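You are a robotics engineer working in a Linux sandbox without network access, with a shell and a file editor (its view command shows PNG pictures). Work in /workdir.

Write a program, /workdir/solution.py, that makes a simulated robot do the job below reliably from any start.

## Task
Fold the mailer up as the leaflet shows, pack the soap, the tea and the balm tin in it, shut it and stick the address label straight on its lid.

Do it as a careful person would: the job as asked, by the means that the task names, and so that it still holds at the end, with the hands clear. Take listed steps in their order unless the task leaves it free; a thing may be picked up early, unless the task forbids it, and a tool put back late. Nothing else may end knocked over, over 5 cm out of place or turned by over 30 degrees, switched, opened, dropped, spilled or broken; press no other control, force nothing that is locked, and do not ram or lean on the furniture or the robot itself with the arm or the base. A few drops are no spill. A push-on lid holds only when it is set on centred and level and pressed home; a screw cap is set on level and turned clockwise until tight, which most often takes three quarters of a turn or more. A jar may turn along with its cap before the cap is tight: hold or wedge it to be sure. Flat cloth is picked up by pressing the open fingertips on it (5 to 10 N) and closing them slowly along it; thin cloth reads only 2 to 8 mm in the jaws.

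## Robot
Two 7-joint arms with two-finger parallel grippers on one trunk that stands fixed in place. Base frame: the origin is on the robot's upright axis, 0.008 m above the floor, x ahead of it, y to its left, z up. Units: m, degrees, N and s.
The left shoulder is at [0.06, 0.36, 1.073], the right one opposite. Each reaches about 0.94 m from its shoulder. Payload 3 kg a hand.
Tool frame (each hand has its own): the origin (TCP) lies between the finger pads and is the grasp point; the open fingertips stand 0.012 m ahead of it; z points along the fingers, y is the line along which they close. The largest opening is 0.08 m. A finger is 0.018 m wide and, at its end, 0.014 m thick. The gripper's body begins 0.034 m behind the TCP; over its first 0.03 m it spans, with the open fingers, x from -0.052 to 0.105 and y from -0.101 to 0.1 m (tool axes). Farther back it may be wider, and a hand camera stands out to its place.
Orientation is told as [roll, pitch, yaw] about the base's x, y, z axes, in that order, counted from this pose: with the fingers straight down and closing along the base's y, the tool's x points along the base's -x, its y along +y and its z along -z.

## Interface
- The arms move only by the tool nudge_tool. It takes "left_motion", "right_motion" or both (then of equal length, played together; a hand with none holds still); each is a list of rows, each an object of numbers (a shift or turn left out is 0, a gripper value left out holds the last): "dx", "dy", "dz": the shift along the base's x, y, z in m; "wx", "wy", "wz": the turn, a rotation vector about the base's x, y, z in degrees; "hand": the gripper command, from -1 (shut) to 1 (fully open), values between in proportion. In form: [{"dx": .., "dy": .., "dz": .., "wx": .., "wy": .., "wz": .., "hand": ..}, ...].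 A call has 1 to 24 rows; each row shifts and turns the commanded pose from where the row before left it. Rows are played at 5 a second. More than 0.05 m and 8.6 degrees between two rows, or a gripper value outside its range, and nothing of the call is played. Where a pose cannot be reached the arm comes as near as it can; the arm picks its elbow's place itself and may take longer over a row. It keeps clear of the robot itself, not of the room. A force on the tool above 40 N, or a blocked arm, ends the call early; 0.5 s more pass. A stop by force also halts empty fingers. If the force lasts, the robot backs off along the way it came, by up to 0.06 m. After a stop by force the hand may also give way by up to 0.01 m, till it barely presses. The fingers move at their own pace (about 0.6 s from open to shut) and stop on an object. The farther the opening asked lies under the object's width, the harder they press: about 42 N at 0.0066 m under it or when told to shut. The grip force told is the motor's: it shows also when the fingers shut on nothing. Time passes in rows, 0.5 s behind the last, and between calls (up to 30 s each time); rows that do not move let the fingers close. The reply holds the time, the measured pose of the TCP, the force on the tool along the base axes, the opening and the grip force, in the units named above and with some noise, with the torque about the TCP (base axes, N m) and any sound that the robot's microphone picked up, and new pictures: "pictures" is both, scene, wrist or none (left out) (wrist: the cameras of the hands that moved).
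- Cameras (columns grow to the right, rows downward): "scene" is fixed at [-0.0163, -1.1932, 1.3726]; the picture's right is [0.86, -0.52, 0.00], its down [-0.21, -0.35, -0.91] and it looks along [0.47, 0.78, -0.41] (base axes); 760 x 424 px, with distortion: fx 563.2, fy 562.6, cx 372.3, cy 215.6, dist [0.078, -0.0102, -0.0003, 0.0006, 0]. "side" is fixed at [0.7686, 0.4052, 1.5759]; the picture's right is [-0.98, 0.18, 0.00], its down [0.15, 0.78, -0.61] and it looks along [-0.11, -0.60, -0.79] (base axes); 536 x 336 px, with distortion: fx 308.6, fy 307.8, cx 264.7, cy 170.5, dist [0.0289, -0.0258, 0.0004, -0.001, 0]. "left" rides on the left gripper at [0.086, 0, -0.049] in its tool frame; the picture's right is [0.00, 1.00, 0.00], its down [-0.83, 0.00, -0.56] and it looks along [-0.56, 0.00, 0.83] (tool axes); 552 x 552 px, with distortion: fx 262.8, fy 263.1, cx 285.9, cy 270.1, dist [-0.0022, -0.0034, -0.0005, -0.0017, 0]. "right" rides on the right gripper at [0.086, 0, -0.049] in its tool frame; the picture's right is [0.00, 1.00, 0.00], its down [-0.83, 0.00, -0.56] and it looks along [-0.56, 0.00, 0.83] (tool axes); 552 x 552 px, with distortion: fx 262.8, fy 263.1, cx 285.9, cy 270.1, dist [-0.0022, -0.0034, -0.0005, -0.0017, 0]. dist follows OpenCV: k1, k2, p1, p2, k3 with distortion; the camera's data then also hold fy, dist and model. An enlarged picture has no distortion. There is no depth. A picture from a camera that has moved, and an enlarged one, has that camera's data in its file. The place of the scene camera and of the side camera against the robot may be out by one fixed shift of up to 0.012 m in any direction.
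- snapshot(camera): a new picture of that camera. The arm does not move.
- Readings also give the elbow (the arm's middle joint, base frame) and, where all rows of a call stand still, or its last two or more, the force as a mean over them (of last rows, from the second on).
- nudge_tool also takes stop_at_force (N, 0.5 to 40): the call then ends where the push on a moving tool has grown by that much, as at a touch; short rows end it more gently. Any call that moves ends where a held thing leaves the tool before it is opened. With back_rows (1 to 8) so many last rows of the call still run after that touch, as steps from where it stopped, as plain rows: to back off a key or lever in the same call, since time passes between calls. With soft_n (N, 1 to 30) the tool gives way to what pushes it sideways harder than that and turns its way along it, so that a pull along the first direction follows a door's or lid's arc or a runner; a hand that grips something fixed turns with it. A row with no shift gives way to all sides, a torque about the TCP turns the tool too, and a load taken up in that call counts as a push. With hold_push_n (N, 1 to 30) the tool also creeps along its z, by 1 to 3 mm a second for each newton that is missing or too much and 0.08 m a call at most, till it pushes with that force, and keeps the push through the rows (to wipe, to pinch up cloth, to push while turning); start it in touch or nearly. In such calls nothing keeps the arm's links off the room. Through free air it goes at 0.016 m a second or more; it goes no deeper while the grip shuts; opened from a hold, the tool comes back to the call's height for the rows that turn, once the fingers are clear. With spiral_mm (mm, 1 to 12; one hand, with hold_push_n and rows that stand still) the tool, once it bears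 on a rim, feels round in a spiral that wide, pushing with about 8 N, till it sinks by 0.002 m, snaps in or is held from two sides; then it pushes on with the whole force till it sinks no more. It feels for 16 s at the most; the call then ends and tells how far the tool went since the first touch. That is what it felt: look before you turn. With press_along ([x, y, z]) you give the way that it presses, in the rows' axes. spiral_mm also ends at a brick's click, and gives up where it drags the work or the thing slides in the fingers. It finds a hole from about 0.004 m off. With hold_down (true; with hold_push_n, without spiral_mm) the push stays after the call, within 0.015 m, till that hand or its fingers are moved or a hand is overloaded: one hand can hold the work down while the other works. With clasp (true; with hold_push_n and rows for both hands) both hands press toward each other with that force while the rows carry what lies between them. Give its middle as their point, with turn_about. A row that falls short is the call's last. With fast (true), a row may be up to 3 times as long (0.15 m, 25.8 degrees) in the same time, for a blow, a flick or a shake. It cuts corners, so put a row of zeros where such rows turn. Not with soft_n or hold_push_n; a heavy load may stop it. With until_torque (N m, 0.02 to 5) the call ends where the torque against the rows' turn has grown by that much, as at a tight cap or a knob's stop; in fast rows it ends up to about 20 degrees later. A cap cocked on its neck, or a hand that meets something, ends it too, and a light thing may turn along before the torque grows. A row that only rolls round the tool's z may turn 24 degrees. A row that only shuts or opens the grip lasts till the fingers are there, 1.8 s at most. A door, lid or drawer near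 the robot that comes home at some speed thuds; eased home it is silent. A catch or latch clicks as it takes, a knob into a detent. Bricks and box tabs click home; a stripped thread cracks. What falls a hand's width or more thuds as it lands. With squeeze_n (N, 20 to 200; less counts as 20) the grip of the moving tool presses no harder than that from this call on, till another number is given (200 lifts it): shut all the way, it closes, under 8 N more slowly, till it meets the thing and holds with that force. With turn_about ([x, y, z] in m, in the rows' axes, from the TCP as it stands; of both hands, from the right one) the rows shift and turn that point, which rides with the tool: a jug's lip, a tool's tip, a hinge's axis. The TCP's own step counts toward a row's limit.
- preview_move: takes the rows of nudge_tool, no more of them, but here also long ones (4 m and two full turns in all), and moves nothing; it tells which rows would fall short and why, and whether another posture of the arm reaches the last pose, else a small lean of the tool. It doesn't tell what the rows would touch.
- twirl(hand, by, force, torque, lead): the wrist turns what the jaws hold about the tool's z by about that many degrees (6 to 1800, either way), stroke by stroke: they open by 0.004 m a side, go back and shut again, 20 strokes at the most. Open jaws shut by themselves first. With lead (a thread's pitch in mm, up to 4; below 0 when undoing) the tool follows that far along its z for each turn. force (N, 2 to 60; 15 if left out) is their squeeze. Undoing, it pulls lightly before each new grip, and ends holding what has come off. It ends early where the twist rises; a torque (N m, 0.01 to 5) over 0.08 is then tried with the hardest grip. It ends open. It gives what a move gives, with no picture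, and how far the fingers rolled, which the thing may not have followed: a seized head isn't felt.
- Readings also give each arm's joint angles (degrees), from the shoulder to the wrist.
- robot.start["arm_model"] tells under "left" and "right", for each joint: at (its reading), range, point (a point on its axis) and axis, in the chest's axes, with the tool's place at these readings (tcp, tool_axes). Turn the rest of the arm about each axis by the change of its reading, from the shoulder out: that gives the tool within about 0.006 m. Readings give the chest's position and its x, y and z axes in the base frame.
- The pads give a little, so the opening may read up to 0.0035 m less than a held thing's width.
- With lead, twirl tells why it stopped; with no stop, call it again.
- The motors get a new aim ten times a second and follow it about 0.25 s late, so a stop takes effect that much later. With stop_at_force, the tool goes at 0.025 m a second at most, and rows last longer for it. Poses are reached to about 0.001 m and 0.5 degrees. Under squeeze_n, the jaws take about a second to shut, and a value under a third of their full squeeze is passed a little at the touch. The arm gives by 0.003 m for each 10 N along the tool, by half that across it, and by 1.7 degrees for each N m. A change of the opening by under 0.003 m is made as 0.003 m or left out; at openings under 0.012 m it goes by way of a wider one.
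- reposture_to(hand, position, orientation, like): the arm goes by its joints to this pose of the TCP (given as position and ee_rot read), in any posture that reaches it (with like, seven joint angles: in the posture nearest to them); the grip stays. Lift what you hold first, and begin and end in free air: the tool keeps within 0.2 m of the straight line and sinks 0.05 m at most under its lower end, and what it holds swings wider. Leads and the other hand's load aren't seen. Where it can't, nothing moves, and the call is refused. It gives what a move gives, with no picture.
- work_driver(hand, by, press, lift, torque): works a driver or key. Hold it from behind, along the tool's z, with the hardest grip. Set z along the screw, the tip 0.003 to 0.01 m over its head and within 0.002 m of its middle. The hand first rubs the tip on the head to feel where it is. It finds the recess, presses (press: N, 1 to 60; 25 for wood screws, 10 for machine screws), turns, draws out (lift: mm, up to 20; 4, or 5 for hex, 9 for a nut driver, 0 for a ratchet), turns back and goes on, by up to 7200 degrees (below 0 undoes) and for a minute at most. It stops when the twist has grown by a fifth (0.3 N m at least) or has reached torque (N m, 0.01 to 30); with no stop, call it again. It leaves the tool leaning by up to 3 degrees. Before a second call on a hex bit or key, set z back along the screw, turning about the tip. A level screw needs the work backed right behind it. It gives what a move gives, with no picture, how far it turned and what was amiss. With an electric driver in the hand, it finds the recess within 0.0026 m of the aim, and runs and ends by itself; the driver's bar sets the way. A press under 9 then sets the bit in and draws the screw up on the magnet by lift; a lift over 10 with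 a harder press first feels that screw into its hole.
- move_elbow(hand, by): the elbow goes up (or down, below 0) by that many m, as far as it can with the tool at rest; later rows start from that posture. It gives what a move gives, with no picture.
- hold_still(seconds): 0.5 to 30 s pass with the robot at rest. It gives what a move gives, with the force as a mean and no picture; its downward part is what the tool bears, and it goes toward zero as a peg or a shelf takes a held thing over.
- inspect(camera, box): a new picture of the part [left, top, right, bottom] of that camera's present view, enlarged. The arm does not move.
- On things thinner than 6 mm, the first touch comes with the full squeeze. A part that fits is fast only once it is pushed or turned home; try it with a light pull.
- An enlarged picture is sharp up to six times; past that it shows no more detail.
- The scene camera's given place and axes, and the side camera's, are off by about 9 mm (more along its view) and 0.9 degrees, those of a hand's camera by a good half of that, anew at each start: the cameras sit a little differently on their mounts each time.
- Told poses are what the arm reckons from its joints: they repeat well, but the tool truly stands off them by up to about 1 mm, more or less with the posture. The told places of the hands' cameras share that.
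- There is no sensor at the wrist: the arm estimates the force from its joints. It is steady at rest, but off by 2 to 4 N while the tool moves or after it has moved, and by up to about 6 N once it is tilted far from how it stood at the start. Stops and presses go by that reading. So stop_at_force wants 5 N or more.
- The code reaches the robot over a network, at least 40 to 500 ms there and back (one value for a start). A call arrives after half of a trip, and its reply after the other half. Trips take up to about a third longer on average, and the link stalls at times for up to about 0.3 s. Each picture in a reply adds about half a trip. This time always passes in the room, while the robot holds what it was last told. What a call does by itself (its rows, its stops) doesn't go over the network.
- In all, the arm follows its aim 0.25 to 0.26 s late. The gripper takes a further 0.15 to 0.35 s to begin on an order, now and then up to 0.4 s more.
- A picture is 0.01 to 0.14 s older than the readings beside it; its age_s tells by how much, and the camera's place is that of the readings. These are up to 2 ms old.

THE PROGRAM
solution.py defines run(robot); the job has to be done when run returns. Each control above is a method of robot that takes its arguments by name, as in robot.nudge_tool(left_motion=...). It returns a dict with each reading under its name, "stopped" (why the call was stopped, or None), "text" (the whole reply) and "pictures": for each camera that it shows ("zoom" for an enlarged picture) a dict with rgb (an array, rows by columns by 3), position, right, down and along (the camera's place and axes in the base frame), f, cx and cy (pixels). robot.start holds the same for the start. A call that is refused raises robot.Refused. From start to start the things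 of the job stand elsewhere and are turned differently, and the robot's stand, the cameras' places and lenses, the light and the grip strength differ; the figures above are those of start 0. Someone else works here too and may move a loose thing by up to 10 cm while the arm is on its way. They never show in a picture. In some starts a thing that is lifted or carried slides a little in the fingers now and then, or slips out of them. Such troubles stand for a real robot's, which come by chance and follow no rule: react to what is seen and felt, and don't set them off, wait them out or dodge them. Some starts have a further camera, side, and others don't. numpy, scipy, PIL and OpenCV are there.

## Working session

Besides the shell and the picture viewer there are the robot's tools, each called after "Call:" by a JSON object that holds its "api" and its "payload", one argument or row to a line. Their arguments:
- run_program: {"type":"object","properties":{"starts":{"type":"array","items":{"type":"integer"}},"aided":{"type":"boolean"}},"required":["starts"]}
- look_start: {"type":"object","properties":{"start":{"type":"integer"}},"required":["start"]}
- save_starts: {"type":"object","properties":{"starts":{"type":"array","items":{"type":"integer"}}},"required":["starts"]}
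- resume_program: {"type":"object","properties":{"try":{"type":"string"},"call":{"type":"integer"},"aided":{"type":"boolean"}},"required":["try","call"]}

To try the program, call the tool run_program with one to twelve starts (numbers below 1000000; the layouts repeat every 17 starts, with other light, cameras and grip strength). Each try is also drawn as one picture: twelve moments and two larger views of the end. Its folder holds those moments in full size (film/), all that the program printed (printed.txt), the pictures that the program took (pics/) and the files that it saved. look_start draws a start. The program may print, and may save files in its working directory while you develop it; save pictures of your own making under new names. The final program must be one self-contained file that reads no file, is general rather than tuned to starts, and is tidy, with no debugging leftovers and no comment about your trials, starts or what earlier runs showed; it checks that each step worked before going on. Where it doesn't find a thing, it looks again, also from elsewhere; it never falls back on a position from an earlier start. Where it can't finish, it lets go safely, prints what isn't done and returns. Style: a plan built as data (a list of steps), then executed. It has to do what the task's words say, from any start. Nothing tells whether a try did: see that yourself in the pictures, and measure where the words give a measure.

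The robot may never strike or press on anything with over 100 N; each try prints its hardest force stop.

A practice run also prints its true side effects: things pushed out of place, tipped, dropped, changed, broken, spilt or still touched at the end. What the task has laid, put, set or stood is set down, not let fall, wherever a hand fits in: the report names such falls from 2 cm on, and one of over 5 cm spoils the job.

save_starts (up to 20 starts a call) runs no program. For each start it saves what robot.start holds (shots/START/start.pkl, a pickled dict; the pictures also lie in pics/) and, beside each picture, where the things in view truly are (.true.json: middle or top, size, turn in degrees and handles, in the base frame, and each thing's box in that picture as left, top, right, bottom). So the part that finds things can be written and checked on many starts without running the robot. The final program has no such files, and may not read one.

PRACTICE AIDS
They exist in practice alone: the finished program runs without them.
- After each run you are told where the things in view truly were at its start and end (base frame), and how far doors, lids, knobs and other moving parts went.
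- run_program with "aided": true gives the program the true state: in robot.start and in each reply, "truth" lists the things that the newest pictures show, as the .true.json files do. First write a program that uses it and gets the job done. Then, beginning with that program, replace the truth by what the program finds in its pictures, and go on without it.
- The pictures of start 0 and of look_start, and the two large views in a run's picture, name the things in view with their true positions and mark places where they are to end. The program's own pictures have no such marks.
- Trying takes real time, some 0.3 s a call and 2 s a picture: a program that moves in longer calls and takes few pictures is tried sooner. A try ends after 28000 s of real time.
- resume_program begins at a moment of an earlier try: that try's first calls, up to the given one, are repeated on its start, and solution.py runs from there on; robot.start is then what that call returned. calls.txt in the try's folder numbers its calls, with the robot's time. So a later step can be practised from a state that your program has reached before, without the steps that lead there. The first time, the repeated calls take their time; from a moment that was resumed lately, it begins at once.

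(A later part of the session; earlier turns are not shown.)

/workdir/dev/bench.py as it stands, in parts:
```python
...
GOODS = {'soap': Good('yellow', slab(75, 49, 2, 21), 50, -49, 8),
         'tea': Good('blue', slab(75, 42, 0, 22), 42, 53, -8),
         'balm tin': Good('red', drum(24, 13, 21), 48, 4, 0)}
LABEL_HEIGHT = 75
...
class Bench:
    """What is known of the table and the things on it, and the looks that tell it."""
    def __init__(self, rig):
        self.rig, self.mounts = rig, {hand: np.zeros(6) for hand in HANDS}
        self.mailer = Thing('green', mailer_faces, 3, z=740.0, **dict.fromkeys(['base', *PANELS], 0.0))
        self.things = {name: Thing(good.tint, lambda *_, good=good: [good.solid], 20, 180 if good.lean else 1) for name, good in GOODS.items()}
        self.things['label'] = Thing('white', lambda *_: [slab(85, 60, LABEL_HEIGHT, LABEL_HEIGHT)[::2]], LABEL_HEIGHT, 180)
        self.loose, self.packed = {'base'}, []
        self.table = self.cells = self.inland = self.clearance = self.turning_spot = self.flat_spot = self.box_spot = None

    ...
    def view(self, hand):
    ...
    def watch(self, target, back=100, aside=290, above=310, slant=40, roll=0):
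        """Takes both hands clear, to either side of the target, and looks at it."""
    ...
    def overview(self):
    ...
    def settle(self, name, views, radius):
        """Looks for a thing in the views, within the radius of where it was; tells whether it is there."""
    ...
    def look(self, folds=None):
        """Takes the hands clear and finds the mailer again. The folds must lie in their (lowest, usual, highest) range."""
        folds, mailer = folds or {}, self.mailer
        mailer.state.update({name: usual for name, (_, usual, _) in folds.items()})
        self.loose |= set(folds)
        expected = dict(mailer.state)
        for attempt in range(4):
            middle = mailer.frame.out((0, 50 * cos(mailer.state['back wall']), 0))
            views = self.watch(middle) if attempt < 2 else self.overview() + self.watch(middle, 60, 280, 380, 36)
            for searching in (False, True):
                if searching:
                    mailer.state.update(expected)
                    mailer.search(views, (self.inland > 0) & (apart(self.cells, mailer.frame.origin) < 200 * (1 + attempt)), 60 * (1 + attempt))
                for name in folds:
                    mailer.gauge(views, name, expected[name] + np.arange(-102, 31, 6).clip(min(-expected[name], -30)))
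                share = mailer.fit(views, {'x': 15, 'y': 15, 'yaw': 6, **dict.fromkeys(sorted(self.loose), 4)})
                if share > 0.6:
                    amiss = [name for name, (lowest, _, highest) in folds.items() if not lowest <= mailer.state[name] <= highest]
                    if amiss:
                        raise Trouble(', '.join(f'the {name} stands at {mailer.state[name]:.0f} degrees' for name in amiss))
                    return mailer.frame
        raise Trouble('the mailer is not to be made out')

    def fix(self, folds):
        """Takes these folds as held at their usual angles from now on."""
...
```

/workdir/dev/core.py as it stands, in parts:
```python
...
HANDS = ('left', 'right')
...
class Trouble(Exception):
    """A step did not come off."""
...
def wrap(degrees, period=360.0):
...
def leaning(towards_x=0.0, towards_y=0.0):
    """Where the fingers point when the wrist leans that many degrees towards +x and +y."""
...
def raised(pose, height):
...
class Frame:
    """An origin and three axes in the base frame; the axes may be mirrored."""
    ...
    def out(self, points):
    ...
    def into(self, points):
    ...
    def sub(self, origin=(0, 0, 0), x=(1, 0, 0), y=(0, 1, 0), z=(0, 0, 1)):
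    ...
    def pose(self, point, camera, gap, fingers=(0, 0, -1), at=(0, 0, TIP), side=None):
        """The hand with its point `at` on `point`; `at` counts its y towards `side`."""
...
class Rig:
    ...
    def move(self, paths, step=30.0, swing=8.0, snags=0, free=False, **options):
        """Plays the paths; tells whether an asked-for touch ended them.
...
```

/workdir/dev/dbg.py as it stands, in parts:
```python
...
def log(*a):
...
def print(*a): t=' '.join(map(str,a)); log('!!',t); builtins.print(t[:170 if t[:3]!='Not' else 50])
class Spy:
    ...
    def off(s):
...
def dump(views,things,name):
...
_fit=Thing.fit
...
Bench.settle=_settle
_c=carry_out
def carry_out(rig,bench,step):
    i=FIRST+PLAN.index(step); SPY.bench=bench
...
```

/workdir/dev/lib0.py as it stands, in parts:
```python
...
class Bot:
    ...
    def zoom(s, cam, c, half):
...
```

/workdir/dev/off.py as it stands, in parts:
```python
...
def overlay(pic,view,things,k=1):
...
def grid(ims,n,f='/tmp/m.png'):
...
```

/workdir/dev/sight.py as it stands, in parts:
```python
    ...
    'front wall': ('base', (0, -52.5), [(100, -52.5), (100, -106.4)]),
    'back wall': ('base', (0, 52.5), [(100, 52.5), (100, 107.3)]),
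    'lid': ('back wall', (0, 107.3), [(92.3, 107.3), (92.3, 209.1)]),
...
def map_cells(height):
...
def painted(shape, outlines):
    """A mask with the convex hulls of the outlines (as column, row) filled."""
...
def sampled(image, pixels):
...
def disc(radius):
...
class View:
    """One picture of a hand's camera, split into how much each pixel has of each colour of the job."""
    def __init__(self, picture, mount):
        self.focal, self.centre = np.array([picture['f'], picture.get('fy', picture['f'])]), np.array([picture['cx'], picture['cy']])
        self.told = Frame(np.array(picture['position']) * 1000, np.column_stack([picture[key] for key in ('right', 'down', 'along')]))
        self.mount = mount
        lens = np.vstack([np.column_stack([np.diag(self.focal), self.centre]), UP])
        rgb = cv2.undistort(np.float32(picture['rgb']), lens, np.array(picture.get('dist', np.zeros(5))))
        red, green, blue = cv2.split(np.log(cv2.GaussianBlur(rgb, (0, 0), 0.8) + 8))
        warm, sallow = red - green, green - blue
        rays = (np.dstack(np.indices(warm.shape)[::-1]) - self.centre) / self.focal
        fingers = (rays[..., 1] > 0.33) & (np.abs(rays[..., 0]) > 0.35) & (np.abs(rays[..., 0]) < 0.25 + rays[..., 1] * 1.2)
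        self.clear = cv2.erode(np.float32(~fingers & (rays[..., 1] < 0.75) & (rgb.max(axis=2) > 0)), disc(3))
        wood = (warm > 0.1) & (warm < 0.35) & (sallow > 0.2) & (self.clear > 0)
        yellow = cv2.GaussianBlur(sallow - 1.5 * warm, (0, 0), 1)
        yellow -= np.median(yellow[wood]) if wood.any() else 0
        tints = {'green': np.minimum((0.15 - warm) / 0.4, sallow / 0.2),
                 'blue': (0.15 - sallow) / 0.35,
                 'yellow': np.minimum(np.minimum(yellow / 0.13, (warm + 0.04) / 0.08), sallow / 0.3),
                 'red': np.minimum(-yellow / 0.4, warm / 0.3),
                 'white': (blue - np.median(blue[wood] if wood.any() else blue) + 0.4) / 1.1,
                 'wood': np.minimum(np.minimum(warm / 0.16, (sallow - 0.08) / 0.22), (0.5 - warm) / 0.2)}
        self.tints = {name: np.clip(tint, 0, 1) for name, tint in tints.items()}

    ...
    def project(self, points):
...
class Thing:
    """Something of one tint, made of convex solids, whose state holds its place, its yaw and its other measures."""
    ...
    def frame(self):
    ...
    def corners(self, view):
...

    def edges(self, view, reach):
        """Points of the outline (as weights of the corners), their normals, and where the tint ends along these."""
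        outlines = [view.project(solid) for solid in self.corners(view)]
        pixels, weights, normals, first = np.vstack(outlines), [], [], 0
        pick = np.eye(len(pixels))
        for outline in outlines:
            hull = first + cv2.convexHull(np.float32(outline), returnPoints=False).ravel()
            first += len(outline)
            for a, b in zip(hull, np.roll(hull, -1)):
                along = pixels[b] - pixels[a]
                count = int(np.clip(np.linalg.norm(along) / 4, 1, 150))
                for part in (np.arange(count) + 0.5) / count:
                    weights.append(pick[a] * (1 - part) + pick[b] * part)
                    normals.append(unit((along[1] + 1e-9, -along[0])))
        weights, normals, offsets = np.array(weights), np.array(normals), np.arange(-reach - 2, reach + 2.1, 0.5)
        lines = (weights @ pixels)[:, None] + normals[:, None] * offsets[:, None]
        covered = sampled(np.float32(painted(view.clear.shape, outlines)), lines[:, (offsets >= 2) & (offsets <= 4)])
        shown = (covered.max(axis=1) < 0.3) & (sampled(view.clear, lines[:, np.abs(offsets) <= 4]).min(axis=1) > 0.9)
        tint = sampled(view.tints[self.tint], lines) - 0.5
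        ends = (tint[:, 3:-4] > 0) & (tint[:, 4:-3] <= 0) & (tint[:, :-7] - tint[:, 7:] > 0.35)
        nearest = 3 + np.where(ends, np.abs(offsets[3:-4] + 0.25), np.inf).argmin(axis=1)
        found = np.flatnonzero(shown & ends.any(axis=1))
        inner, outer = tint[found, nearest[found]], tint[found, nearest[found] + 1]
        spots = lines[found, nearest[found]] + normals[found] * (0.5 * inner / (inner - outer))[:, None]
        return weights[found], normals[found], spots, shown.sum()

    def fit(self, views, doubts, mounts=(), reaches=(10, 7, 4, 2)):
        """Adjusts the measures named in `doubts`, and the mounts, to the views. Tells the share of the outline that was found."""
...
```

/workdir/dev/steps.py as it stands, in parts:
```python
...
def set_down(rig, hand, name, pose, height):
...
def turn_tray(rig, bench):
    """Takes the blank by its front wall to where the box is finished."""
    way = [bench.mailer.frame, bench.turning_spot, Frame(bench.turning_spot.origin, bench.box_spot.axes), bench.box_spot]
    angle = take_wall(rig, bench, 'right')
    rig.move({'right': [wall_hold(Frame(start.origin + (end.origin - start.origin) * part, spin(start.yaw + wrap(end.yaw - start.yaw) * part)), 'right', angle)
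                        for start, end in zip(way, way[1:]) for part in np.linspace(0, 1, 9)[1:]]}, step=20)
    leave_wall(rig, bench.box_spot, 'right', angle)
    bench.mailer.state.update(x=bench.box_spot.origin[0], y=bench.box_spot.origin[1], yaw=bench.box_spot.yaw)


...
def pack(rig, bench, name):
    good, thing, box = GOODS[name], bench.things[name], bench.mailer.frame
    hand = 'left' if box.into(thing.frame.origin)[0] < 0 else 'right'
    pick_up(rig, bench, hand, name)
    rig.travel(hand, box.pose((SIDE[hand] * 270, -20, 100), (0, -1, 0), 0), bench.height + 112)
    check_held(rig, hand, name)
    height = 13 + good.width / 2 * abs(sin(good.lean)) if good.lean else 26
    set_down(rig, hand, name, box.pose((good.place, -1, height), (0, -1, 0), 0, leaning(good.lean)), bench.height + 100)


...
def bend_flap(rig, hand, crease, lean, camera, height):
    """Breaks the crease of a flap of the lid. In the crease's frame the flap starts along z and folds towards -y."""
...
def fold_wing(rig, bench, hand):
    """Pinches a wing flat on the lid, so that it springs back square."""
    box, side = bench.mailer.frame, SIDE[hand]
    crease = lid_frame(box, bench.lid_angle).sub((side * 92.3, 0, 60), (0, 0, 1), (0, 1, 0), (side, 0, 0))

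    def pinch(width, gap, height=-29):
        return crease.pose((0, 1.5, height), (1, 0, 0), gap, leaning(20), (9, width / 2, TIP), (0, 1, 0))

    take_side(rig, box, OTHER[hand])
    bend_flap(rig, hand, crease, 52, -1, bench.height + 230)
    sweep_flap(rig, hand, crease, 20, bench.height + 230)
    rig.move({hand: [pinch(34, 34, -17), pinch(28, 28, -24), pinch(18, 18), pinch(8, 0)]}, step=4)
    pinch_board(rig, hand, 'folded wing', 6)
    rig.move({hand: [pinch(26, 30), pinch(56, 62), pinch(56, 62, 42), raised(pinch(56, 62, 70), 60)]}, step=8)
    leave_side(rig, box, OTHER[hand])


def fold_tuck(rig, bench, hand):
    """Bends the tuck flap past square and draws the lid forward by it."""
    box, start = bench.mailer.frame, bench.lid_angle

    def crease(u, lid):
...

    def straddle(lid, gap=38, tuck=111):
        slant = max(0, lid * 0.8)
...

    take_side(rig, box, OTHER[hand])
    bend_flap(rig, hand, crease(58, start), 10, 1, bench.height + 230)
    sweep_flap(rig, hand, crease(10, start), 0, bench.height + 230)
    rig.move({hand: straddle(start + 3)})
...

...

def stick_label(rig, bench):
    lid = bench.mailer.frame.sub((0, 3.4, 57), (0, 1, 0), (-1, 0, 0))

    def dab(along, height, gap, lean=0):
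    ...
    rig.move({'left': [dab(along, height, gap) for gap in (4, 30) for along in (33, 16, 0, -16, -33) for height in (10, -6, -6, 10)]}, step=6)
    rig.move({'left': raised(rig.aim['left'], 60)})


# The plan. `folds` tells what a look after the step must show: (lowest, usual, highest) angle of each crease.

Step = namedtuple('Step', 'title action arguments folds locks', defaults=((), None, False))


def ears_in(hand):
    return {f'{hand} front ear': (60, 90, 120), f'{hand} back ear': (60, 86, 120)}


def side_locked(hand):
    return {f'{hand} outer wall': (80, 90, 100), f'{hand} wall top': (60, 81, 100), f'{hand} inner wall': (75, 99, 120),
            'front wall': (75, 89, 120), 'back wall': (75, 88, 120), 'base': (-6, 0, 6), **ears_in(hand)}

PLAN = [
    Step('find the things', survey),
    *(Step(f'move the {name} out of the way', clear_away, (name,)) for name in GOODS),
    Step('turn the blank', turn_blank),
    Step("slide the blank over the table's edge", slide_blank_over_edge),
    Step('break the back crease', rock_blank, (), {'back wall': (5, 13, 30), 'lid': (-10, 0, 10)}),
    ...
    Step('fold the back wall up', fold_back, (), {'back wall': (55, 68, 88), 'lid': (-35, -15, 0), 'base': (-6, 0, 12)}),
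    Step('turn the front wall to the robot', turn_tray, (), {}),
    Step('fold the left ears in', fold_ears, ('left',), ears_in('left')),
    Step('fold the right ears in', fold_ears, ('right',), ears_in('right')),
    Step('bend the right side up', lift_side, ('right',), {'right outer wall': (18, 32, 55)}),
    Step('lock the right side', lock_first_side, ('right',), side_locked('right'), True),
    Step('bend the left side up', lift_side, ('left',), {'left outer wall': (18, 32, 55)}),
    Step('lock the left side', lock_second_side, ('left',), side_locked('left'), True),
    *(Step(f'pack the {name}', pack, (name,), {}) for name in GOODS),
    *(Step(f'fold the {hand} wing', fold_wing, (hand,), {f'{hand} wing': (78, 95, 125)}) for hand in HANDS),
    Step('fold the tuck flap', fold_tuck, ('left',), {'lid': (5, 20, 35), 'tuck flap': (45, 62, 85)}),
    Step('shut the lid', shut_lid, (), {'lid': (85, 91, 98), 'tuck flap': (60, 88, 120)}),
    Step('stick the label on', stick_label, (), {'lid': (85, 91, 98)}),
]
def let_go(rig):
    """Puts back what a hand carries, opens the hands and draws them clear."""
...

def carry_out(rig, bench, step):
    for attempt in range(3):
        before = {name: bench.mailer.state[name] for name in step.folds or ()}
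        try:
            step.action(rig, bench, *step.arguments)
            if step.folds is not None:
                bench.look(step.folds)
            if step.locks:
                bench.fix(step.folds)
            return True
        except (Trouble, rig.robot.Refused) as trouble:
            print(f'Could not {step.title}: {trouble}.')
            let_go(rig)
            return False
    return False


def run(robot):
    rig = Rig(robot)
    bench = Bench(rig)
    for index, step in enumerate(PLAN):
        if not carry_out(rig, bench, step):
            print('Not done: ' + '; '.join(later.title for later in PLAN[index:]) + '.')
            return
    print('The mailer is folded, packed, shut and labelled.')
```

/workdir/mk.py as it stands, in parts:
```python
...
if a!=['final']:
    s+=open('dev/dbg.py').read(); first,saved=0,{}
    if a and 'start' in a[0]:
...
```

```bash
cd /workdir && cut -c1-170 runs/089_start24/log.txt | grep -v "  |.*|[0-9,-]*|[0-9,-]* $" ; ls runs/089_start24 | grep look
```

```text
== 13 lock the right side (call 249)
 250 watch/travel_both B=87 F=89 LBe=75 LFe=78 Lid=-15 RBe=89 RFe=89 RI=99 RO=90 RT=81 |0,2 1 t0|| 
 252 LOOK 0.87 off 1,-1 -0 t0 B=86 t=1 F=96(89) LBe=84(75) LFe=90(78) Lid=-12(-15) RBe=86(89) RFe=89 RI=99 RO=92 RT=81
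== 14 bend the left side up (call 252)
 255 pinch_board/grip F=86 |-0,-0 -0 t2|| g2.9 
 257 lift_side/travel B=90 |1,-0 -0 t2|| 
 258 lift_side B=80 |1,1 -0 t8|| 
 259 lift_side B=70 |-0,5 -0 t17|| 
 260 lift_side LO=-3 |2,5 -0 t17|| 
 261 lift_side B=90 LI=3 LO=6 LT=4 |2,2 -1 t3|| 
 263 lift_side B=87 LBe=79 LFe=90 LI=0 LO=27 LT=8 |-0,1 -0 t0||6,-1,16 
 266 leave_wall/grip  |-0,-0 -0 t1|| g39.8 
 268 watch/travel_both LO=30 |-0,-0 -0 t0|| 
 270 LOOK 0.77 off -0,-1 -1 t0 LBe=84(79) LFe=90 LO=34(30) Lid=-16
== 15 lock the left side (call 270)
 272 lock_second_side/take_wall RI=96 |-0,-1 -1 t0|| 
 273 pinch_board/grip  |0,-0 0 t2|| g2.9 
 274 lock_second_side/brace_wall RT=84 |0,-0 0 t0||4,-2,19 
 275 roll_side/travel  |0,-0 0 t0||4,-2,19 g19.8 
 276 lock_second_side/roll_side LI=4 LO=83 LT=15 |0,1 -1 t0||2,-2,19 g19.8 
 277 lock_second_side/roll_side LBe=90 LI=26 LO=90 LT=99 |0,1 -1 t0|1,-2,5|2,-1,18 g60.2 
 278 lock_second_side/roll_side LI=59 |0,1 -1 t0||4,-1,19 g28.5 
 279 lock_second_side/roll_side LI=65 LT=96 |0,1 -1 t0||3,-1,18 g21.4 
 280 lock_second_side/roll_side LI=87 LT=81 |0,1 -1 t0||3,-1,19 g17.6 
 281 lock_second_side/roll_side LI=105 LT=70 |-1,1 0 t0|5,1,1|1,-1,18 g16.8 
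 282 lock_second_side/roll_side  |-1,1 0 t0|1,-3,4|-1,-0,17 g13.1 
 283 lock_second_side/roll_side  |-1,1 0 t0||-2,0,17 g11.0 
 284 lock_second_side/roll_side LT=77 |-1,1 0 t0|-2,-3,4|-2,1,17 g9.3 
 285 lock_second_side/roll_side  |-1,1 0 t0|-4,-6,17|-1,1,16 g9.3 
 286 lock_second_side/roll_side  |-1,1 0 t0|-7,-8,26|-1,1,16 g9.3 
 287 lock_second_side/roll_side LI=102 |-1,1 0 t0|-3,-2,4|-1,-0,17 g9.3 
 288 lock_second_side/roll_side LI=109 LT=71 |-1,1 0 t0||-1,-0,18 g11.0 
 289 lock_second_side/roll_side LI=114 LT=66 |-1,1 0 t0||-1,0,17 g13.0 
 290 lock_second_side/roll_side  |-1,1 0 t0|5,-3,2|-1,0,17 g14.7 
 291 lock_second_side/roll_side LI=100 LT=80 |-1,1 0 t0||-1,0,17 g11.5 >>heard: click, click
 292 lock_second_side/roll_side  |-1,1 0 t0||-1,0,17 g9.8 
 293 lock_second_side/roll_side  |0,1 0 t0||0,0,17 g9.4 
 294 lock_second_side/roll_side  |0,1 0 t0|-5,-3,8|-0,1,17 g9.4 
 295 lock_second_side/roll_side  |0,1 0 t0|-8,-4,18|-0,1,17 g9.4 
 296 lock_second_side/roll_side  |0,1 0 t0||1,1,17 g9.4 
 297 roll_side/grip  |0,1 0 t0||1,1,18 g40.3 
 298 lock_second_side/roll_side  |0,1 0 t0||3,-0,18 g40.3 
 299 stand_aside/travel F=89 |0,1 0 t0||1,1,17 
 301 leave_wall/grip  |0,1 -1 t3||-1,3,4 g39.8 
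 305 LOOK 0.77 off 0,-2 -0 t0 B=90 t=1 F=96(89) LBe=86(90) LFe=90 LI=99 LO=92 LT=81 Lid=-15
== 16 pack the soap (call 305)
 307 SETTLE soap True 0.76 [492. 379.] [-1.9  0.6]
 310 pick_up/grip  |0,-2 -0 t0|| g49.8 
 314 set_down/grip  |-3,-2 -0 t0|| g53.8 
 318 LOOK 0.71 off 0,-2 -0 t0 Lid=-13
== 17 pack the tea (call 318)
 320 SETTLE tea True 0.80 [705. 260.] [-1.7  0.4]
 323 pick_up/grip  |0,-2 -0 t0|| g40.6 
 327 set_down/grip  |3,-3 1 t0|| g45.6 
 331 LOOK 0.72 off 1,-2 0 t0 Lid=-13
== 18 pack the balm tin (call 331)
 333 SETTLE balm tin True 1.00 [ 495. -370.] [-1.6  0.2]
 336 pick_up/grip  |1,-2 0 t0|| g46.4 
 340 set_down/grip  |1,-2 0 t0|| g52.5 
 344 LOOK 0.72 off 1,-2 0 t0 Lid=-12(-15)
== 19 fold the left wing (call 344)
 347 pinch_board/grip  |-0,-2 0 t0|| g9.4 
 354 pinch_board/grip  |-0,-2 0 t0||3,-0,11 g2.9 
 355 fold_wing/bend_flap LW=48 |-0,-1 -1 t0|-2,-3,8|3,-1,11 
 356 bend_flap/grip LW=40 |-0,-1 -1 t0||2,-1,11 g37.9 
 357 fold_wing/bend_flap B=90 |-0,-1 -1 t0||2,-2,12 
 361 fold_wing/sweep_flap LW=108 |-0,-2 0 t0||2,0,11 
 362 fold_wing LW=172 |-0,-1 0 t0||2,1,11 
 363 pinch_board/grip  |-0,-1 0 t0||3,-0,12 g5.6 
 364 fold_wing LW=95 |-0,-2 0 t0||3,1,10 
 366 leave_side/grip  |-0,-2 0 t0|| g43.5 
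 371 LOOK 0.64 off -1,-2 -0 t0 LW=94 Lid=-10(-15)
== 20 fold the right wing (call 371)
 375 pinch_board/grip  |-1,-1 -0 t0|| g9.4 
 381 pinch_board/grip  |0,-1 -0 t0|-2,1,14| g2.9 
 382 fold_wing/bend_flap RW=48 |0,-1 -0 t0|-3,1,14| 
 383 bend_flap/grip RW=40 |0,-1 -0 t0|-2,0,14| g37.8 
 388 fold_wing/sweep_flap RW=107 |0,-1 -0 t0|-1,0,14|3,6,-3 
 389 fold_wing RW=172 |0,-1 -0 t1|-3,-0,15|5,4,-1 
 390 pinch_board/grip  |0,-1 -0 t0|-3,-1,14|5,4,-1 g5.4 
 391 fold_wing RW=95 |0,-1 -0 t0|-3,0,13|0,5,-3 
 393 leave_side/grip  |0,-1 -0 t0||0,5,-3 g43.5 
 398 LOOK 0.60 off 0,-1 -0 t0 LW=93 Lid=-9(-14) RW=93
== 21 fold the tuck flap (call 398)
 402 pinch_board/grip  |0,-1 -0 t0|| g9.4 
 407 pinch_board/grip Lid=-12 |0,-1 -0 t0||2,-0,13 g2.9 
 408 fold_tuck/bend_flap Tk=49 |0,-0 -0 t0||2,1,13 
 409 bend_flap/grip Tk=40 |0,-0 -0 t0||2,0,12 g37.8 
 414 fold_tuck/sweep_flap Lid=-5 Tk=98 |0,-0 -0 t0|-0,-1,10|4,0,14 
 415 fold_tuck Lid=1 Tk=104 |0,-0 -0 t0|1,-0,7|4,1,14 
 417 leave_side/grip  |0,-0 -0 t0|1,-0,7| g43.5 
 418 fold_tuck/leave_side Tk=108 |0,-0 -0 t0|-0,1,7| 
 419 fold_tuck Lid=38 |0,1 -0 t0|-0,-1,7| 
 420 fold_tuck Lid=17 Tk=64 |0,1 -0 t0|| 
 423 LOOK 0.66 off 0,-0 -0 t0 LW=92(95) Lid=22(17) RW=93 Tk=65
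== 22 shut the lid (call 423)
 427 shut_lid Lid=40 Tk=83 |0,-0 -0 t0|| 
 430 shut_lid Lid=43 |1,-4 -0 t0||0,2,6 
 431 shut_lid Lid=49 Tk=99 |1,-4 -0 t0|| 
 432 shut_lid Lid=56 Tk=109 |1,0 -1 t0||-1,4,5 
 433 shut_lid Lid=62 |1,0 -1 t0||0,3,8 
 434 shut_lid Lid=67 Tk=104 |0,2 -1 t0||2,4,15 
 435 shut_lid Lid=74 |1,-1 -0 t0||2,3,7 
 436 shut_lid Lid=78 Tk=99 |1,-1 -0 t0||1,0,9 
 439 shut_lid Lid=92 Tk=88 |1,-1 -0 t0|| 
 442 LOOK 0.79 off -0,-1 0 t0 LW=93 Lid=121(92) RW=93 Tk=88
!! Could not shut the lid: the lid stands at 121 degrees.
 443 let_go/grip  |-0,-1 0 t0|| g79.8 
 445 let_go/grip  |-0,-1 0 t0|| g79.5 
!! Not done: shut the lid; stick the label on.
look_252.jpg
look_270.jpg
look_305.jpg
look_318.jpg
look_331.jpg
look_344.jpg
look_371.jpg
look_398.jpg
look_423.jpg
look_442.jpg
```

```bash
cd /workdir && cat >> dev/off.py <<'E'
def load_pic(f):
    p=json.load(open(f[:-4]+'.json')); p['rgb']=cv2.imread(f)[...,::-1]; return p
def load_bench(run,i):
    S=pickle.load(open(f'/workdir/runs/{run}/state_{i:02d}.pkl','rb')); B=S['bench']; b=Bench(None); b.mailer.state=B.pop('mailer')
    for n,x in B.pop('things').items(): b.things[n].state=x
    for k,v in B.items(): setattr(b,k,Frame(*v) if isinstance(v,tuple) else v)
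    b.cells=map_cells(b.height); b.T=S['T']; b.n=S['n']; b.pics=S.get('pics'); return b
def edge_overlay(pic,view,t,k=3,half=130):
    im=overlay(pic,view,[],k)
    c=view.project(np.vstack(t.corners(view))); m=painted(im.shape[:2],[(view.project(s)+.5)*k-.5 for s in t.corners(view)])
    im[(cv2.dilate(m,disc(1))-m)>0]=(255,0,255)
    for s in t.edges(view,4)[2]: cv2.circle(im,tuple(np.int32((s+.5)*k)),1,(0,0,255),-1)
    x,y=np.int32(np.clip((c.min(0)+c.max(0))/2,half,552-half)); return im[(y-half)*k:(y+half)*k,(x-half)*k:(x+half)*k]
E
ls runs/089_start24/pics | grep png | tr '\n' ' '
cat > /tmp/a.py <<'E'
exec(open('/workdir/dev/off.py').read())
fs=sorted(glob.glob('/workdir/runs/089_start24/pics/*.png'))
b=load_bench('089_start24',21); ims=[]
for f,h in zip(fs[-6:-4],HANDS):
    p=load_pic(f); v=View(p,b.mounts[h]); ims.append(edge_overlay(p,v,b.mailer,3,115))
grid(ims,2)
E
python /tmp/a.py
```

```text
297_left.png 298_right.png 316_left.png 317_right.png 353_left.png 354_right.png 356_left.png 367_left.png 368_right.png 370_left.png 381_left.png 382_right.png 384_right.png 394_left.png 395_right.png 423_left.png 424_right.png 451_left.png 452_right.png 478_left.png 479_right.png 497_left.png 498_right.png 
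```

View /tmp/m.png

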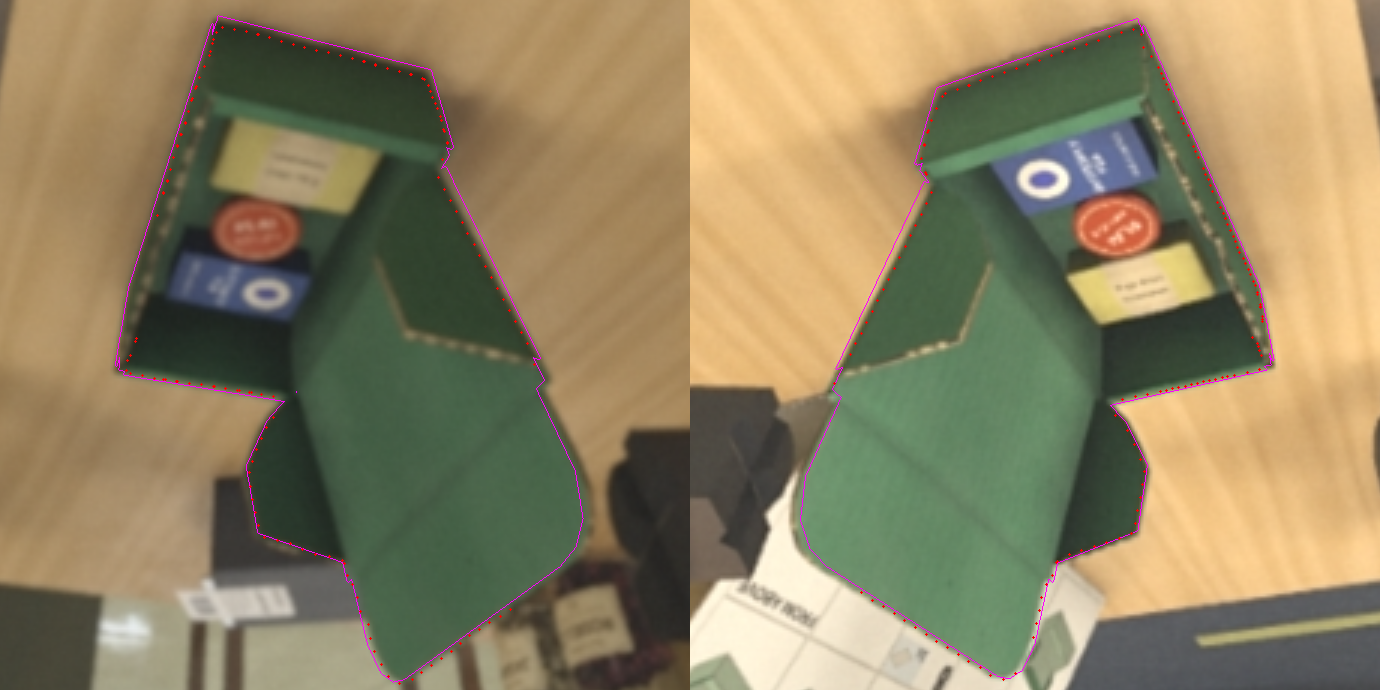

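```bash
cd /workdir && df -h . | tail -1 && cat >> dev/off.py <<'E'
def pics_by_call(run):
    calls=[int(l.split()[0]) for l in open(f'/workdir/runs/{run}/calls.txt') if 'snapshot' in l]
    fs=sorted(glob.glob(f'/workdir/runs/{run}/pics/*.png'),key=lambda f:int(f.split('/')[-1].split('_')[0]))
    fs=[f for f in fs if '/000_' not in f]
    return dict(zip(calls[::-1],fs[::-1]))
def true_err(b):
    M=b.mailer.frame; m=b.T['mailer']; q=M.into(np.array(m['centre'])*1000)
    return np.array([q[0],q[1],wrap(m['yaw']-M.yaw)])
E
python - <<'E'
s=open('/workdir/dev/sight.py').read()
s=s.replace("""        red, green, blue = cv2.split(np.log(cv2.GaussianBlur(rgb, (0, 0), 0.8) + 8))""","""        self.rgb = cv2.GaussianBlur(rgb, (0, 0), 0.8)
        red, green, blue = cv2.split(np.log(self.rgb + 8))""")
s=s.replace("""        inner, outer = tint[found, nearest[found]], tint[found, nearest[found] + 1]
        spots = lines[found, nearest[found]] + normals[found] * (0.5 * inner / (inner - outer))[:, None]
        return weights[found], normals[found], spots, shown.sum()
""","""        contrast, spots = np.sum(np.gradient(sampled(view.rgb, lines), axis=1) ** 2, axis=2) ** 1.5 + 1e-6, offsets[nearest] + 0.25
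        for _ in range(3):
            pull = contrast * np.exp(-((offsets - spots[:, None]) / 1.8) ** 2)
            spots = pull @ offsets / pull.sum(axis=1)
        return weights[found], normals[found], (weights @ pixels + normals * spots[:, None])[found], shown.sum()
""")
s=s.replace("np.arange(-reach - 2, reach + 2.1, 0.5)","np.arange(-reach - 4, reach + 3.1, 0.5)")
open('/workdir/dev/sight_new.py','w').write(s)
E
cat > /tmp/b.py <<'E'
import sys
src=open('/workdir/dev/off.py').read()
exec(src.replace("'sight'",repr(sys.argv[1])))
for run,I in(('086_start24',(1,5,6,7,8,9,10)),('087_start24',(11,13)),('089_start24',(14,15,16,19,20,21,22))):
    P=pics_by_call(run)
    for i in I:
        b=load_bench(run,i); V=[View(load_pic(P[b.n-1+k]),b.mounts[h]) for k,h in enumerate(HANDS)]
        if i==1:
            W=[View(load_pic(P[c]),b.mounts['left' if 'left' in P[c] else 'right']) for c in sorted(P)[:8]]
            print('cal',b.mailer.fit(W,{'x':30,'y':30,'yaw':10},list(b.mounts.values())),true_err(b),b.mounts); MM={h:m.copy() for h,m in b.mounts.items()}
        for h in HANDS: b.mounts[h][:]=MM[h]
        if i>15: b.mailer.state['back wall']=90
        sh=b.mailer.fit(V,{'x':15,'y':15,'yaw':6,**dict.fromkeys(sorted(b.loose),4)})
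        lid=b.T['mailer lid']['now']+b.T['mailer back wall']['now']-90
        print(i,round(sh,2),true_err(b),'lid',round(b.lid_angle-lid,1),'B',round(b.mailer.state['back wall']-b.T['mailer back wall']['now'],1))
E
python /tmp/b.py sight > /tmp/o1; python /tmp/b.py sight_new > /tmp/o2; head -1 /tmp/o1 /tmp/o2; paste <(tail -n+2 /tmp/o1) <(tail -n+2 /tmp/o2)
```

```text
/dev/vda        252G  2.1G   80G   3% /
==> /tmp/o1 <==
cal 0.9767981438515081 [-0.4  0.1 -0.3] {'left': array([-5. , -4.7,  1.8, -0.1, -0.4, -0. ]), 'right': array([ 5.3,  2.1, -3.9, -0.2,  0.1,  0.4])}

==> /tmp/o2 <==
cal 0.9814241486068112 [-0.6  0.5 -0.3] {'left': array([-4.8, -3.8,  0.7, -0. , -0.4, -0.1]), 'right': array([ 5.2,  2.9, -5. , -0.2,  0.1,  0.4])}
1 0.95 [-0.7  0.3 -0.3] lid 0.0 B 0.0	1 0.97 [-0.8  0.6 -0.3] lid 0.0 B 0.0
5 0.95 [ 0.2 -0.5  0.3] lid 0.0 B 0.0	5 0.95 [ 0.1 -0.7  0.3] lid 0.0 B 0.0
6 0.96 [ 0.5 -0.1  0. ] lid 0.0 B 0.0	6 0.9 [-0.4 -0.5  0.1] lid 0.0 B 0.0
7 0.94 [0.6 1.6 0.2] lid 0.7 B -0.2	7 0.94 [-0.6  0.9  0.2] lid 0.7 B 1.5
8 0.92 [ 1.1  0.4 -0.2] lid 1.2 B 1.3	8 0.94 [-0.3 -0.3 -0.3] lid 0.9 B 2.4
9 0.82 [ 2.9  0.4 -0.4] lid 5.4 B 3.4	9 0.86 [ 1.4  0.1 -0.4] lid 5.0 B 2.3
10 0.92 [ 0.2  0.1 -0.1] lid 0.0 B -3.3	10 0.83 [ 0.4 -0.7 -0.1] lid 0.9 B -2.5
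11 0.94 [-0.2 -0.7 -0.1] lid 0.7 B -2.3	11 0.9 [-0.1 -0.9 -0.1] lid 0.5 B -2.7
13 0.92 [ 0.2 -0.2 -0.5] lid 1.5 B -2.5	13 0.87 [ 0.3 -0.4 -0.5] lid 1.4 B -3.1
14 0.83 [ 0.8 -1.6 -0.2] lid -0.1 B 0.9	14 0.87 [ 1.  -1.5 -0.1] lid -1.3 B 0.9
15 0.77 [ 0.  -1.  -0.7] lid -1.1 B 0.5	15 0.78 [ 0.4 -1.  -0.7] lid -2.3 B 0.5
16 0.69 [ 0.5 -2.8 -0.4] lid 0.7 B 0.7	16 0.77 [ 0.6 -1.3 -0.4] lid -2.4 B 0.7
19 0.7 [ 0.7 -2.8  0.4] lid 0.9 B 0.7	19 0.76 [ 0.6 -1.2  0.3] lid -2.2 B 0.7
20 0.71 [-1.8 -2.3 -0.3] lid 2.0 B 0.0	20 0.7 [-0.8 -1.3 -0.3] lid 1.0 B 0.0
21 0.66 [ 0.1 -1.2 -0.2] lid 2.0 B -0.6	21 0.76 [ 0.4 -0.5 -0.5] lid 1.1 B -0.6
22 0.67 [ 1.  -0.5 -0.1] lid 0.8 B -1.3	22 0.81 [ 0.3 -0.3 -0.1] lid 0.4 B -1.3
```

```bash
cd /workdir && mv dev/sight_new.py dev/sight.py && python - <<'E'
s=open('dev/sight.py').read()
s=s.replace("""    def edges(self""","""    def showing(self, views):
        \"\"\"How much of its outline holds its tint, in the view that shows it best.\"\"\"
        covers = [painted(view.clear.shape, map(view.project, self.corners(view))) for view in views]
        return max(np.sum(view.tints[self.tint] * cover) / max(cover.sum(), 1) for view, cover in zip(views, covers))

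    def edges(self""")
open('dev/sight.py','w').write(s)
E
cat > /tmp/a.py <<'E'
exec(open('/workdir/dev/off.py').read())
run='089_start24'; P=pics_by_call(run)
for i in(16,17,18,19):
    b=load_bench(run,i); V=[View(load_pic(P[b.n-1+k]),b.mounts[h]) for k,h in enumerate(HANDS)]; o=[]
    for n,g in GOODS.items():
        t=b.things[n]; p=b.mailer.frame.out((g.place,0,3)); t.state.update(x=p[0],y=p[1],z=p[2],yaw=b.mailer.frame.yaw+90); o.append(round(float(t.showing(V)),2))
        o.append(b.settle(n,V,40)); o.append(b.mailer.frame.into(t.frame.origin)[:2])
    print(i,*o)
E
python /tmp/a.py
```

```text
16 0.0 False [-49.   0.] 0.0 False [53.  0.] 0.0 False [ 4. -0.]
17 0.61 False [-49.  -0.] 0.0 False [53.  0.] 0.0 False [4. 0.]
18 0.62 True [-46.1   2.5] 0.76 True [52.6  2.2] 0.0 False [4. 0.]
19 0.55 False [-49.  -0.] 0.65 False [53. -0.] 0.83 True [ 5.  -1.8]
```

```bash
cd /workdir && python - <<'E'
s=open('dev/bench.py').read()
s=s.replace("self.loose, self.packed = {'base'}, []","self.loose, self.views = {'base'}, []")
s=s.replace("""            views = self.watch(middle) if attempt < 2 else self.overview() + self.watch(middle, 60, 280, 380, 36)
""","""            if attempt < 2:
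                views = self.views = self.watch(middle) if expected['lid'] < 80 else self.watch(middle, 100, 300, 220, 52)
            else:
                views = self.views = self.overview() + self.watch(middle, 60, 280, 380, 36)
""")
s=s.replace("if share > 0.6:","if share > 0.55:")
open('dev/bench.py','w').write(s)
s=open('dev/steps.py').read()
s=s.replace("""    set_down(rig, hand, name, box.pose((good.place, -1, height), (0, -1, 0), 0, leaning(good.lean)), bench.height + 100)
""","""    set_down(rig, hand, name, box.pose((good.place, -2, height), (0, -1, 0), 0, leaning(good.lean)), bench.height + 100)


def check_packed(bench, name):
    good, box = GOODS[name], bench.mailer.frame
    packed = Thing(good.tint, lambda *_: [good.solid], 20, yaw=box.yaw + 90, **dict(zip('xyz', box.out((good.place, 0, 3)))))
    if packed.showing(bench.views) < 0.2:
        raise Trouble(f'the {name} does not show in the box')
""")
s=s.replace("""    rig.move({'left': raised(rig.aim['left'], 60)})


# The plan.""","""    rig.move({'left': raised(rig.aim['left'], 60)})


def check_label(bench):
    lid, white = label_place(bench), bench.things['label']
    stuck = Thing(white.tint, white.solids, white.level, yaw=lid.yaw, **dict(zip('xyz', lid.out((0, 0, -LABEL_HEIGHT)))))
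    if stuck.showing(bench.views) < 0.4:
        raise Trouble('the label does not show on the lid')
    if stuck.fit(bench.views, {'x': 8, 'y': 8, 'z': 2, 'yaw': 8}) < 0.5 or abs(wrap(stuck.frame.yaw - lid.yaw)) > 6:
        raise Trouble('the label is not straight')


# The plan.""")
s=s.replace("""def stick_label(rig, bench):
    lid = bench.mailer.frame.sub((0, 3.4, 57), (0, 1, 0), (-1, 0, 0))
""","""def label_place(bench):
    return bench.mailer.frame.sub((0, 1.5, 57), (0, 1, 0), (-1, 0, 0))


def stick_label(rig, bench):
    lid = label_place(bench)
""")
s=s.replace("Step = namedtuple('Step', 'title action arguments folds locks', defaults=((), None, False))",
 "Step = namedtuple('Step', 'title action arguments folds locks felt check', defaults=((), None, False, False, None))")
s=s.replace("'back wall': (75, 88, 120)","'back wall': (75, 89, 120)")
s=s.replace("Step('turn the front wall to the robot', turn_tray, (), {})","Step('turn the front wall to the robot', turn_tray, (), {}, felt=True)")
s=s.replace("ears_in('left')),","ears_in('left'), felt=True),").replace("ears_in('right')),","ears_in('right'), felt=True),")
s=s.replace("side_locked('right'), True)","side_locked('right'), locks=True)").replace("side_locked('left'), True)","side_locked('left'), locks=True)")
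s=s.replace("pack, (name,), {})","pack, (name,), {}, check=check_packed)")
s=s.replace("{'lid': (85, 91, 98), 'tuck flap': (60, 88, 120)})","{'lid': (84, 92, 130), 'tuck flap': (60, 88, 130)}, locks=True)")
s=s.replace("stick_label, (), {'lid': (85, 91, 98)})","stick_label, (), {'lid': (84, 92, 130)}, check=check_label)")
a=s.index("def carry_out"); b=s.index("def run(")
s=s[:a]+'''def carry_out(rig, bench, step):
    """Tries a step up to three times; tells whether it is done."""
    for _ in range(3):
        try:
            step.action(rig, bench, *step.arguments)
            hopeful = True
        except (Trouble, rig.robot.Refused) as trouble:
            print(f'Could not {step.title}: {trouble}.')
            let_go(rig)
            hopeful = step.folds is not None and not step.felt
        try:
            if step.folds is not None:
                bench.look(step.folds)
            if step.check:
                step.check(bench, *step.arguments)
        except (Trouble, rig.robot.Refused) as trouble:
            print(f'After trying to {step.title}, {trouble}.')
            continue
        if hopeful:
            bench.fix(step.folds if step.locks else {})
            return True
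    return False


'''+s[b:]
s=s.replace("""    way = [bench.mailer.frame, bench.turning_spot, Frame(bench.turning_spot.origin, bench.box_spot.axes), bench.box_spot]
""","""    ends = bench.mailer.frame, bench.box_spot
    way = [ends[0], *(Frame(bench.turning_spot.origin, end.axes) for end in ends), ends[1]]
""")
s=s.replace("""    bend_flap(rig, hand, crease, 52, -1, bench.height + 230)
""","""    if bench.mailer.state[f'{hand} wing'] < 30:
        bend_flap(rig, hand, crease, 52, -1, bench.height + 230)
""")
s=s.replace("""    bend_flap(rig, hand, crease(58, start), 10, 1, bench.height + 230)
""","""    if bench.mailer.state['tuck flap'] < 30:
        bend_flap(rig, hand, crease(58, start), 10, 1, bench.height + 230)
""")
open('dev/steps.py','w').write(s)
s=open('dev/dbg.py').read()
s=s.replace("_c=carry_out\n","""_cl=check_label
def _check(bench):
    def fit(t,views,*a,**k):
        r=_fit(t,views,*a,**k); L=label_place(bench); log(' LABEL',round(r,2),L.into(t.frame.out((0,0,LABEL_HEIGHT))),round(wrap(t.frame.yaw-L.yaw),1)); dump(views,[t],'label'); return r
    Thing.fit=fit
    try: _cl(bench)
    finally: Thing.fit=_f
PLAN[-1]=PLAN[-1]._replace(check=_check)
_c=carry_out
""")
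open('dev/dbg.py','w').write(s)
E
./mk.py 089_start24 22@439
```

```text
resume 089_start24 call 439
```

Call:
{"api": "resume_program", "payload": {
  "try": "089_start24",
  "call": 439,
  "aided": true
}}

```text
start 24: the program ran to its end; ended at 960 s after 33 calls; force stops 0; side effects: none; picture: runs/090_start24/film.png
truly, at the start (base frame, m): mailer middle [0.73, -0.053, 0.743], turned 115.0 degrees; soap middle [0.497, 0.368, 0.752], turned -31.0 degrees; mailer inside top [0.726, -0.054, 0.744], turned 115.0 degrees; tea middle [0.704, 0.217, 0.752], turned -63.0 degrees; balm tin middle [0.493, -0.37, 0.752], turned 41.0 degrees; address label middle [0.669, -0.365, 0.816], turned -61.0 degrees; mailer left lid wing middle [0.634, -0.222, 0.743], turned to 0.0 degrees (shut 90.0, open 0.0); mailer tuck flap middle [0.519, -0.152, 0.743], turned to -0.0 degrees (shut 90.0, open 0.0); mailer lid middle [0.587, -0.12, 0.743], turned to -0.0 degrees (shut 90.0, open 0.0); label feeder middle [0.705, -0.345, 0.779], turned -61.0 degrees; mailer right inner wall middle [0.648, 0.121, 0.743], turned to 0.0 degrees (shut 90.0, open 0.0); mailer left back ear middle [0.711, -0.197, 0.743], turned to 0.0 degrees (shut 90.0, open 0.0); mailer right wall top middle [0.661, 0.094, 0.743], turned to 0.0 degrees (shut 90.0, open 0.0); mailer right back ear middle [0.607, 0.025, 0.743], turned to 0.0 degrees (shut 90.0, open 0.0); mailer back wall middle [0.658, -0.087, 0.743], turned to -0.0 degrees (shut 90.0, open 0.0); mailer right outer wall middle [0.674, 0.066, 0.743], turned to -0.0 degrees (shut 90.0, open 0.0)
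truly, at the end (base frame, m): mailer middle [0.565, -0.002, 0.743], turned -88.0 degrees; soap middle [0.567, 0.045, 0.755], turned 2.0 degrees; tea middle [0.568, -0.054, 0.755], turned -88.0 degrees; balm tin middle [0.564, -0.005, 0.755], turned 29.0 degrees; address label middle [0.563, -0.002, 0.797], turned -88.0 degrees; mailer left wall top middle [0.562, 0.098, 0.798], turned to 81.0 degrees (shut 90.0, open 0.0); mailer right wall top middle [0.568, -0.102, 0.798], turned to 84.5 degrees (shut 90.0, open 0.0); mailer left front ear middle [0.532, 0.097, 0.769], turned to 89.5 degrees (shut 90.0, open 0.0); mailer left outer wall middle [0.562, 0.102, 0.77], turned to 89.6 degrees (shut 90.0, open 0.0); mailer right outer wall middle [0.568, -0.105, 0.77], turned to 89.5 degrees (shut 90.0, open 0.0); mailer left inner wall middle [0.562, 0.095, 0.772], turned to 99.1 degrees (shut 90.0, open 0.0); mailer left lid wing middle [0.563, 0.089, 0.775], turned to 94.7 degrees (shut 90.0, open 0.0); mailer right inner wall middle [0.568, -0.098, 0.771], turned to 94.7 degrees (shut 90.0, open 0.0); mailer right lid wing middle [0.569, -0.092, 0.775], turned to 94.5 degrees (shut 90.0, open 0.0); mailer lid middle [0.566, -0.002, 0.795], turned to 91.5 degrees (shut 90.0, open 0.0); mailer front wall middle [0.512, -0.003, 0.77], turned to 89.3 degrees (shut 90.0, open 0.0)
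truly, parts that move: mailer left lid wing turns from 90 (shut) to 0 (open) degrees: 0 at the start, -1.4 to 172 on the way, 94.7 at the end; mailer tuck flap turns from 90 (shut) to 0 (open) degrees: -0 at the start, -0 to -0 on the way, -0 at the end; mailer lid turns from 90 (shut) to 0 (open) degrees: -0 at the start, -15.7 to 91.5 on the way, 91.5 at the end; mailer right inner wall turns from 90 (shut) to 0 (open) degrees: 0 at the start, 0 to 98.6 on the way, 94.7 at the end; mailer left back ear turns from 90 (shut) to 0 (open) degrees: 0 at the start, 0 to 90 on the way, 89.5 at the end; mailer right wall top turns from 90 (shut) to 0 (open) degrees: 0 at the start, 0 to 84.7 on the way, 84.5 at the end; mailer right back ear turns from 90 (shut) to 0 (open) degrees: 0 at the start, 0 to 89.8 on the way, 89.5 at the end; mailer back wall turns from 90 (shut) to 0 (open) degrees: -0 at the start, -0 to 91.4 on the way, 91.1 at the end
The mailer is folded, packed, shut and labelled.
```

```bash
cd /workdir && cut -c1-170 runs/090_start24/log.txt; python - <<'E'
import cv2,glob
a=cv2.imread(glob.glob('/workdir/runs/090_start24/label_*.jpg')[0]); cv2.imwrite('/tmp/m.png',a)
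E
```

```text
== 22 shut the lid (call 439)
 440 watch/travel_both B=91 F=89 LBe=90 LFe=90 LI=99 LO=90 LT=81 LW=95 Lid=92 RBe=90 RFe=89 RI=95 RO=90 RT=84 RW=94 Tk=64 |1,-1 -0 t0|| 
 442 LOOK 0.94 off -0,-1 0 t0 LW=92(95) Lid=93 RW=93 Tk=88(64)
== 23 stick the label on (call 442)
 444 SETTLE label True 0.97 [ 671. -364.] [-1.8 -1.4]
 448 pinch_board/grip  |-0,-1 0 t0||0,8,14 g1.9 
 455 stick_label  |-0,-0 0 t0|-5,-6,21| 
 456 stick_label  |-0,-0 0 t0|-6,-7,20| 
 457 stick_label  |-0,-0 0 t0|-5,-6,20| 
 458 stick_label  |-0,-0 0 t0|-5,-6,20| 
 459 stick_label  |-0,-0 0 t0|-6,-6,20| 
 460 ready_elbow/reposture  |-0,-0 0 t0|-3,-5,19| 
 461 ready_elbow/reposture  |-0,-0 0 t0|-3,-5,19| 
 462 stand_aside/travel  |-0,-0 0 t0|-4,-6,20| 
 465 stick_label  |1,1 0 t0|-3,-1,11| 
 467 stick_label  |2,1 0 t0|-3,-1,13| 
 472 LOOK 0.93 off -0,-1 0 t0 LW=92(95) Lid=93 RW=93
 LABEL 0.96 [-4.6  0.1  0. ] -0.3
!! The mailer is folded, packed, shut and labelled.
```

View /tmp/m.png

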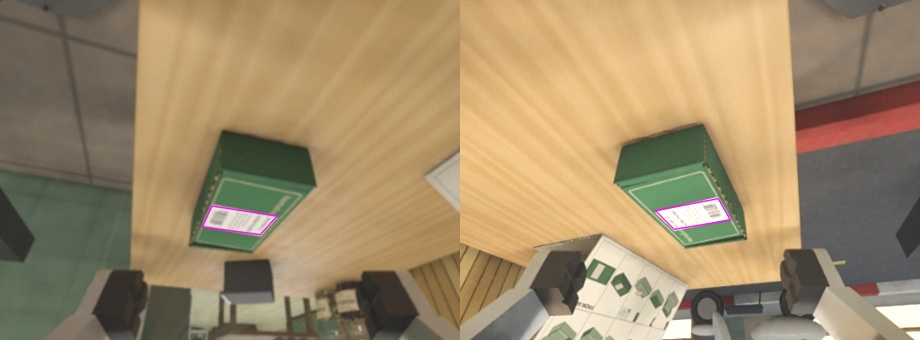

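```bash
cd /workdir && ls pics | head; ls runs/*/pics/*zoom*.png | head -20; grep -o '"[^"]*goal[^}]*}' shots/0/pics/*scene*.true.json | head -5; ls runs/00[1-3]*/
```

```text
runs/002_start1/pics/001_zoom.png
runs/002_start1/pics/002_zoom.png
runs/002_start1/pics/003_zoom.png
runs/002_start1/pics/004_zoom.png
runs/002_start1/pics/005_zoom.png
runs/002_start1/pics/006_zoom.png
runs/002_start1/pics/007_zoom.png
runs/004_start1/pics/006_zoom.png
runs/004_start1/pics/007_zoom.png
runs/004_start1/pics/008_zoom.png
runs/004_start1/pics/009_zoom.png
runs/004_start1/pics/014_zoom.png
runs/004_start1/pics/015_zoom.png
runs/004_start1/pics/016_zoom.png
runs/004_start1/pics/017_zoom.png
runs/004_start1/pics/021_zoom.png
runs/004_start1/pics/024_zoom.png
runs/004_start1/pics/028_zoom.png
runs/023_start1/pics/008_zoom.png
runs/023_start1/pics/010_zoom.png
runs/002_start1/:
calls.txt
film
film.png
pics
printed.txt
solution.py

runs/003_start1/:
pics
```

```bash
cd /workdir && python - <<'E'
import cv2,glob,numpy as np
fs=sorted(glob.glob('runs/002_start1/pics/*zoom.png'))
ims=[cv2.resize(cv2.imread(f),(300,220)) for f in fs]; ims+= [ims[0]*0]*(8-len(ims))
cv2.imwrite('/tmp/m.png',np.vstack([np.hstack(ims[:4]),np.hstack(ims[4:])])); print([cv2.imread(f).shape for f in fs])
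E
```

```text
[(422, 760, 3), (422, 760, 3), (422, 760, 3), (422, 760, 3), (422, 760, 3), (422, 760, 3), (422, 760, 3)]
```

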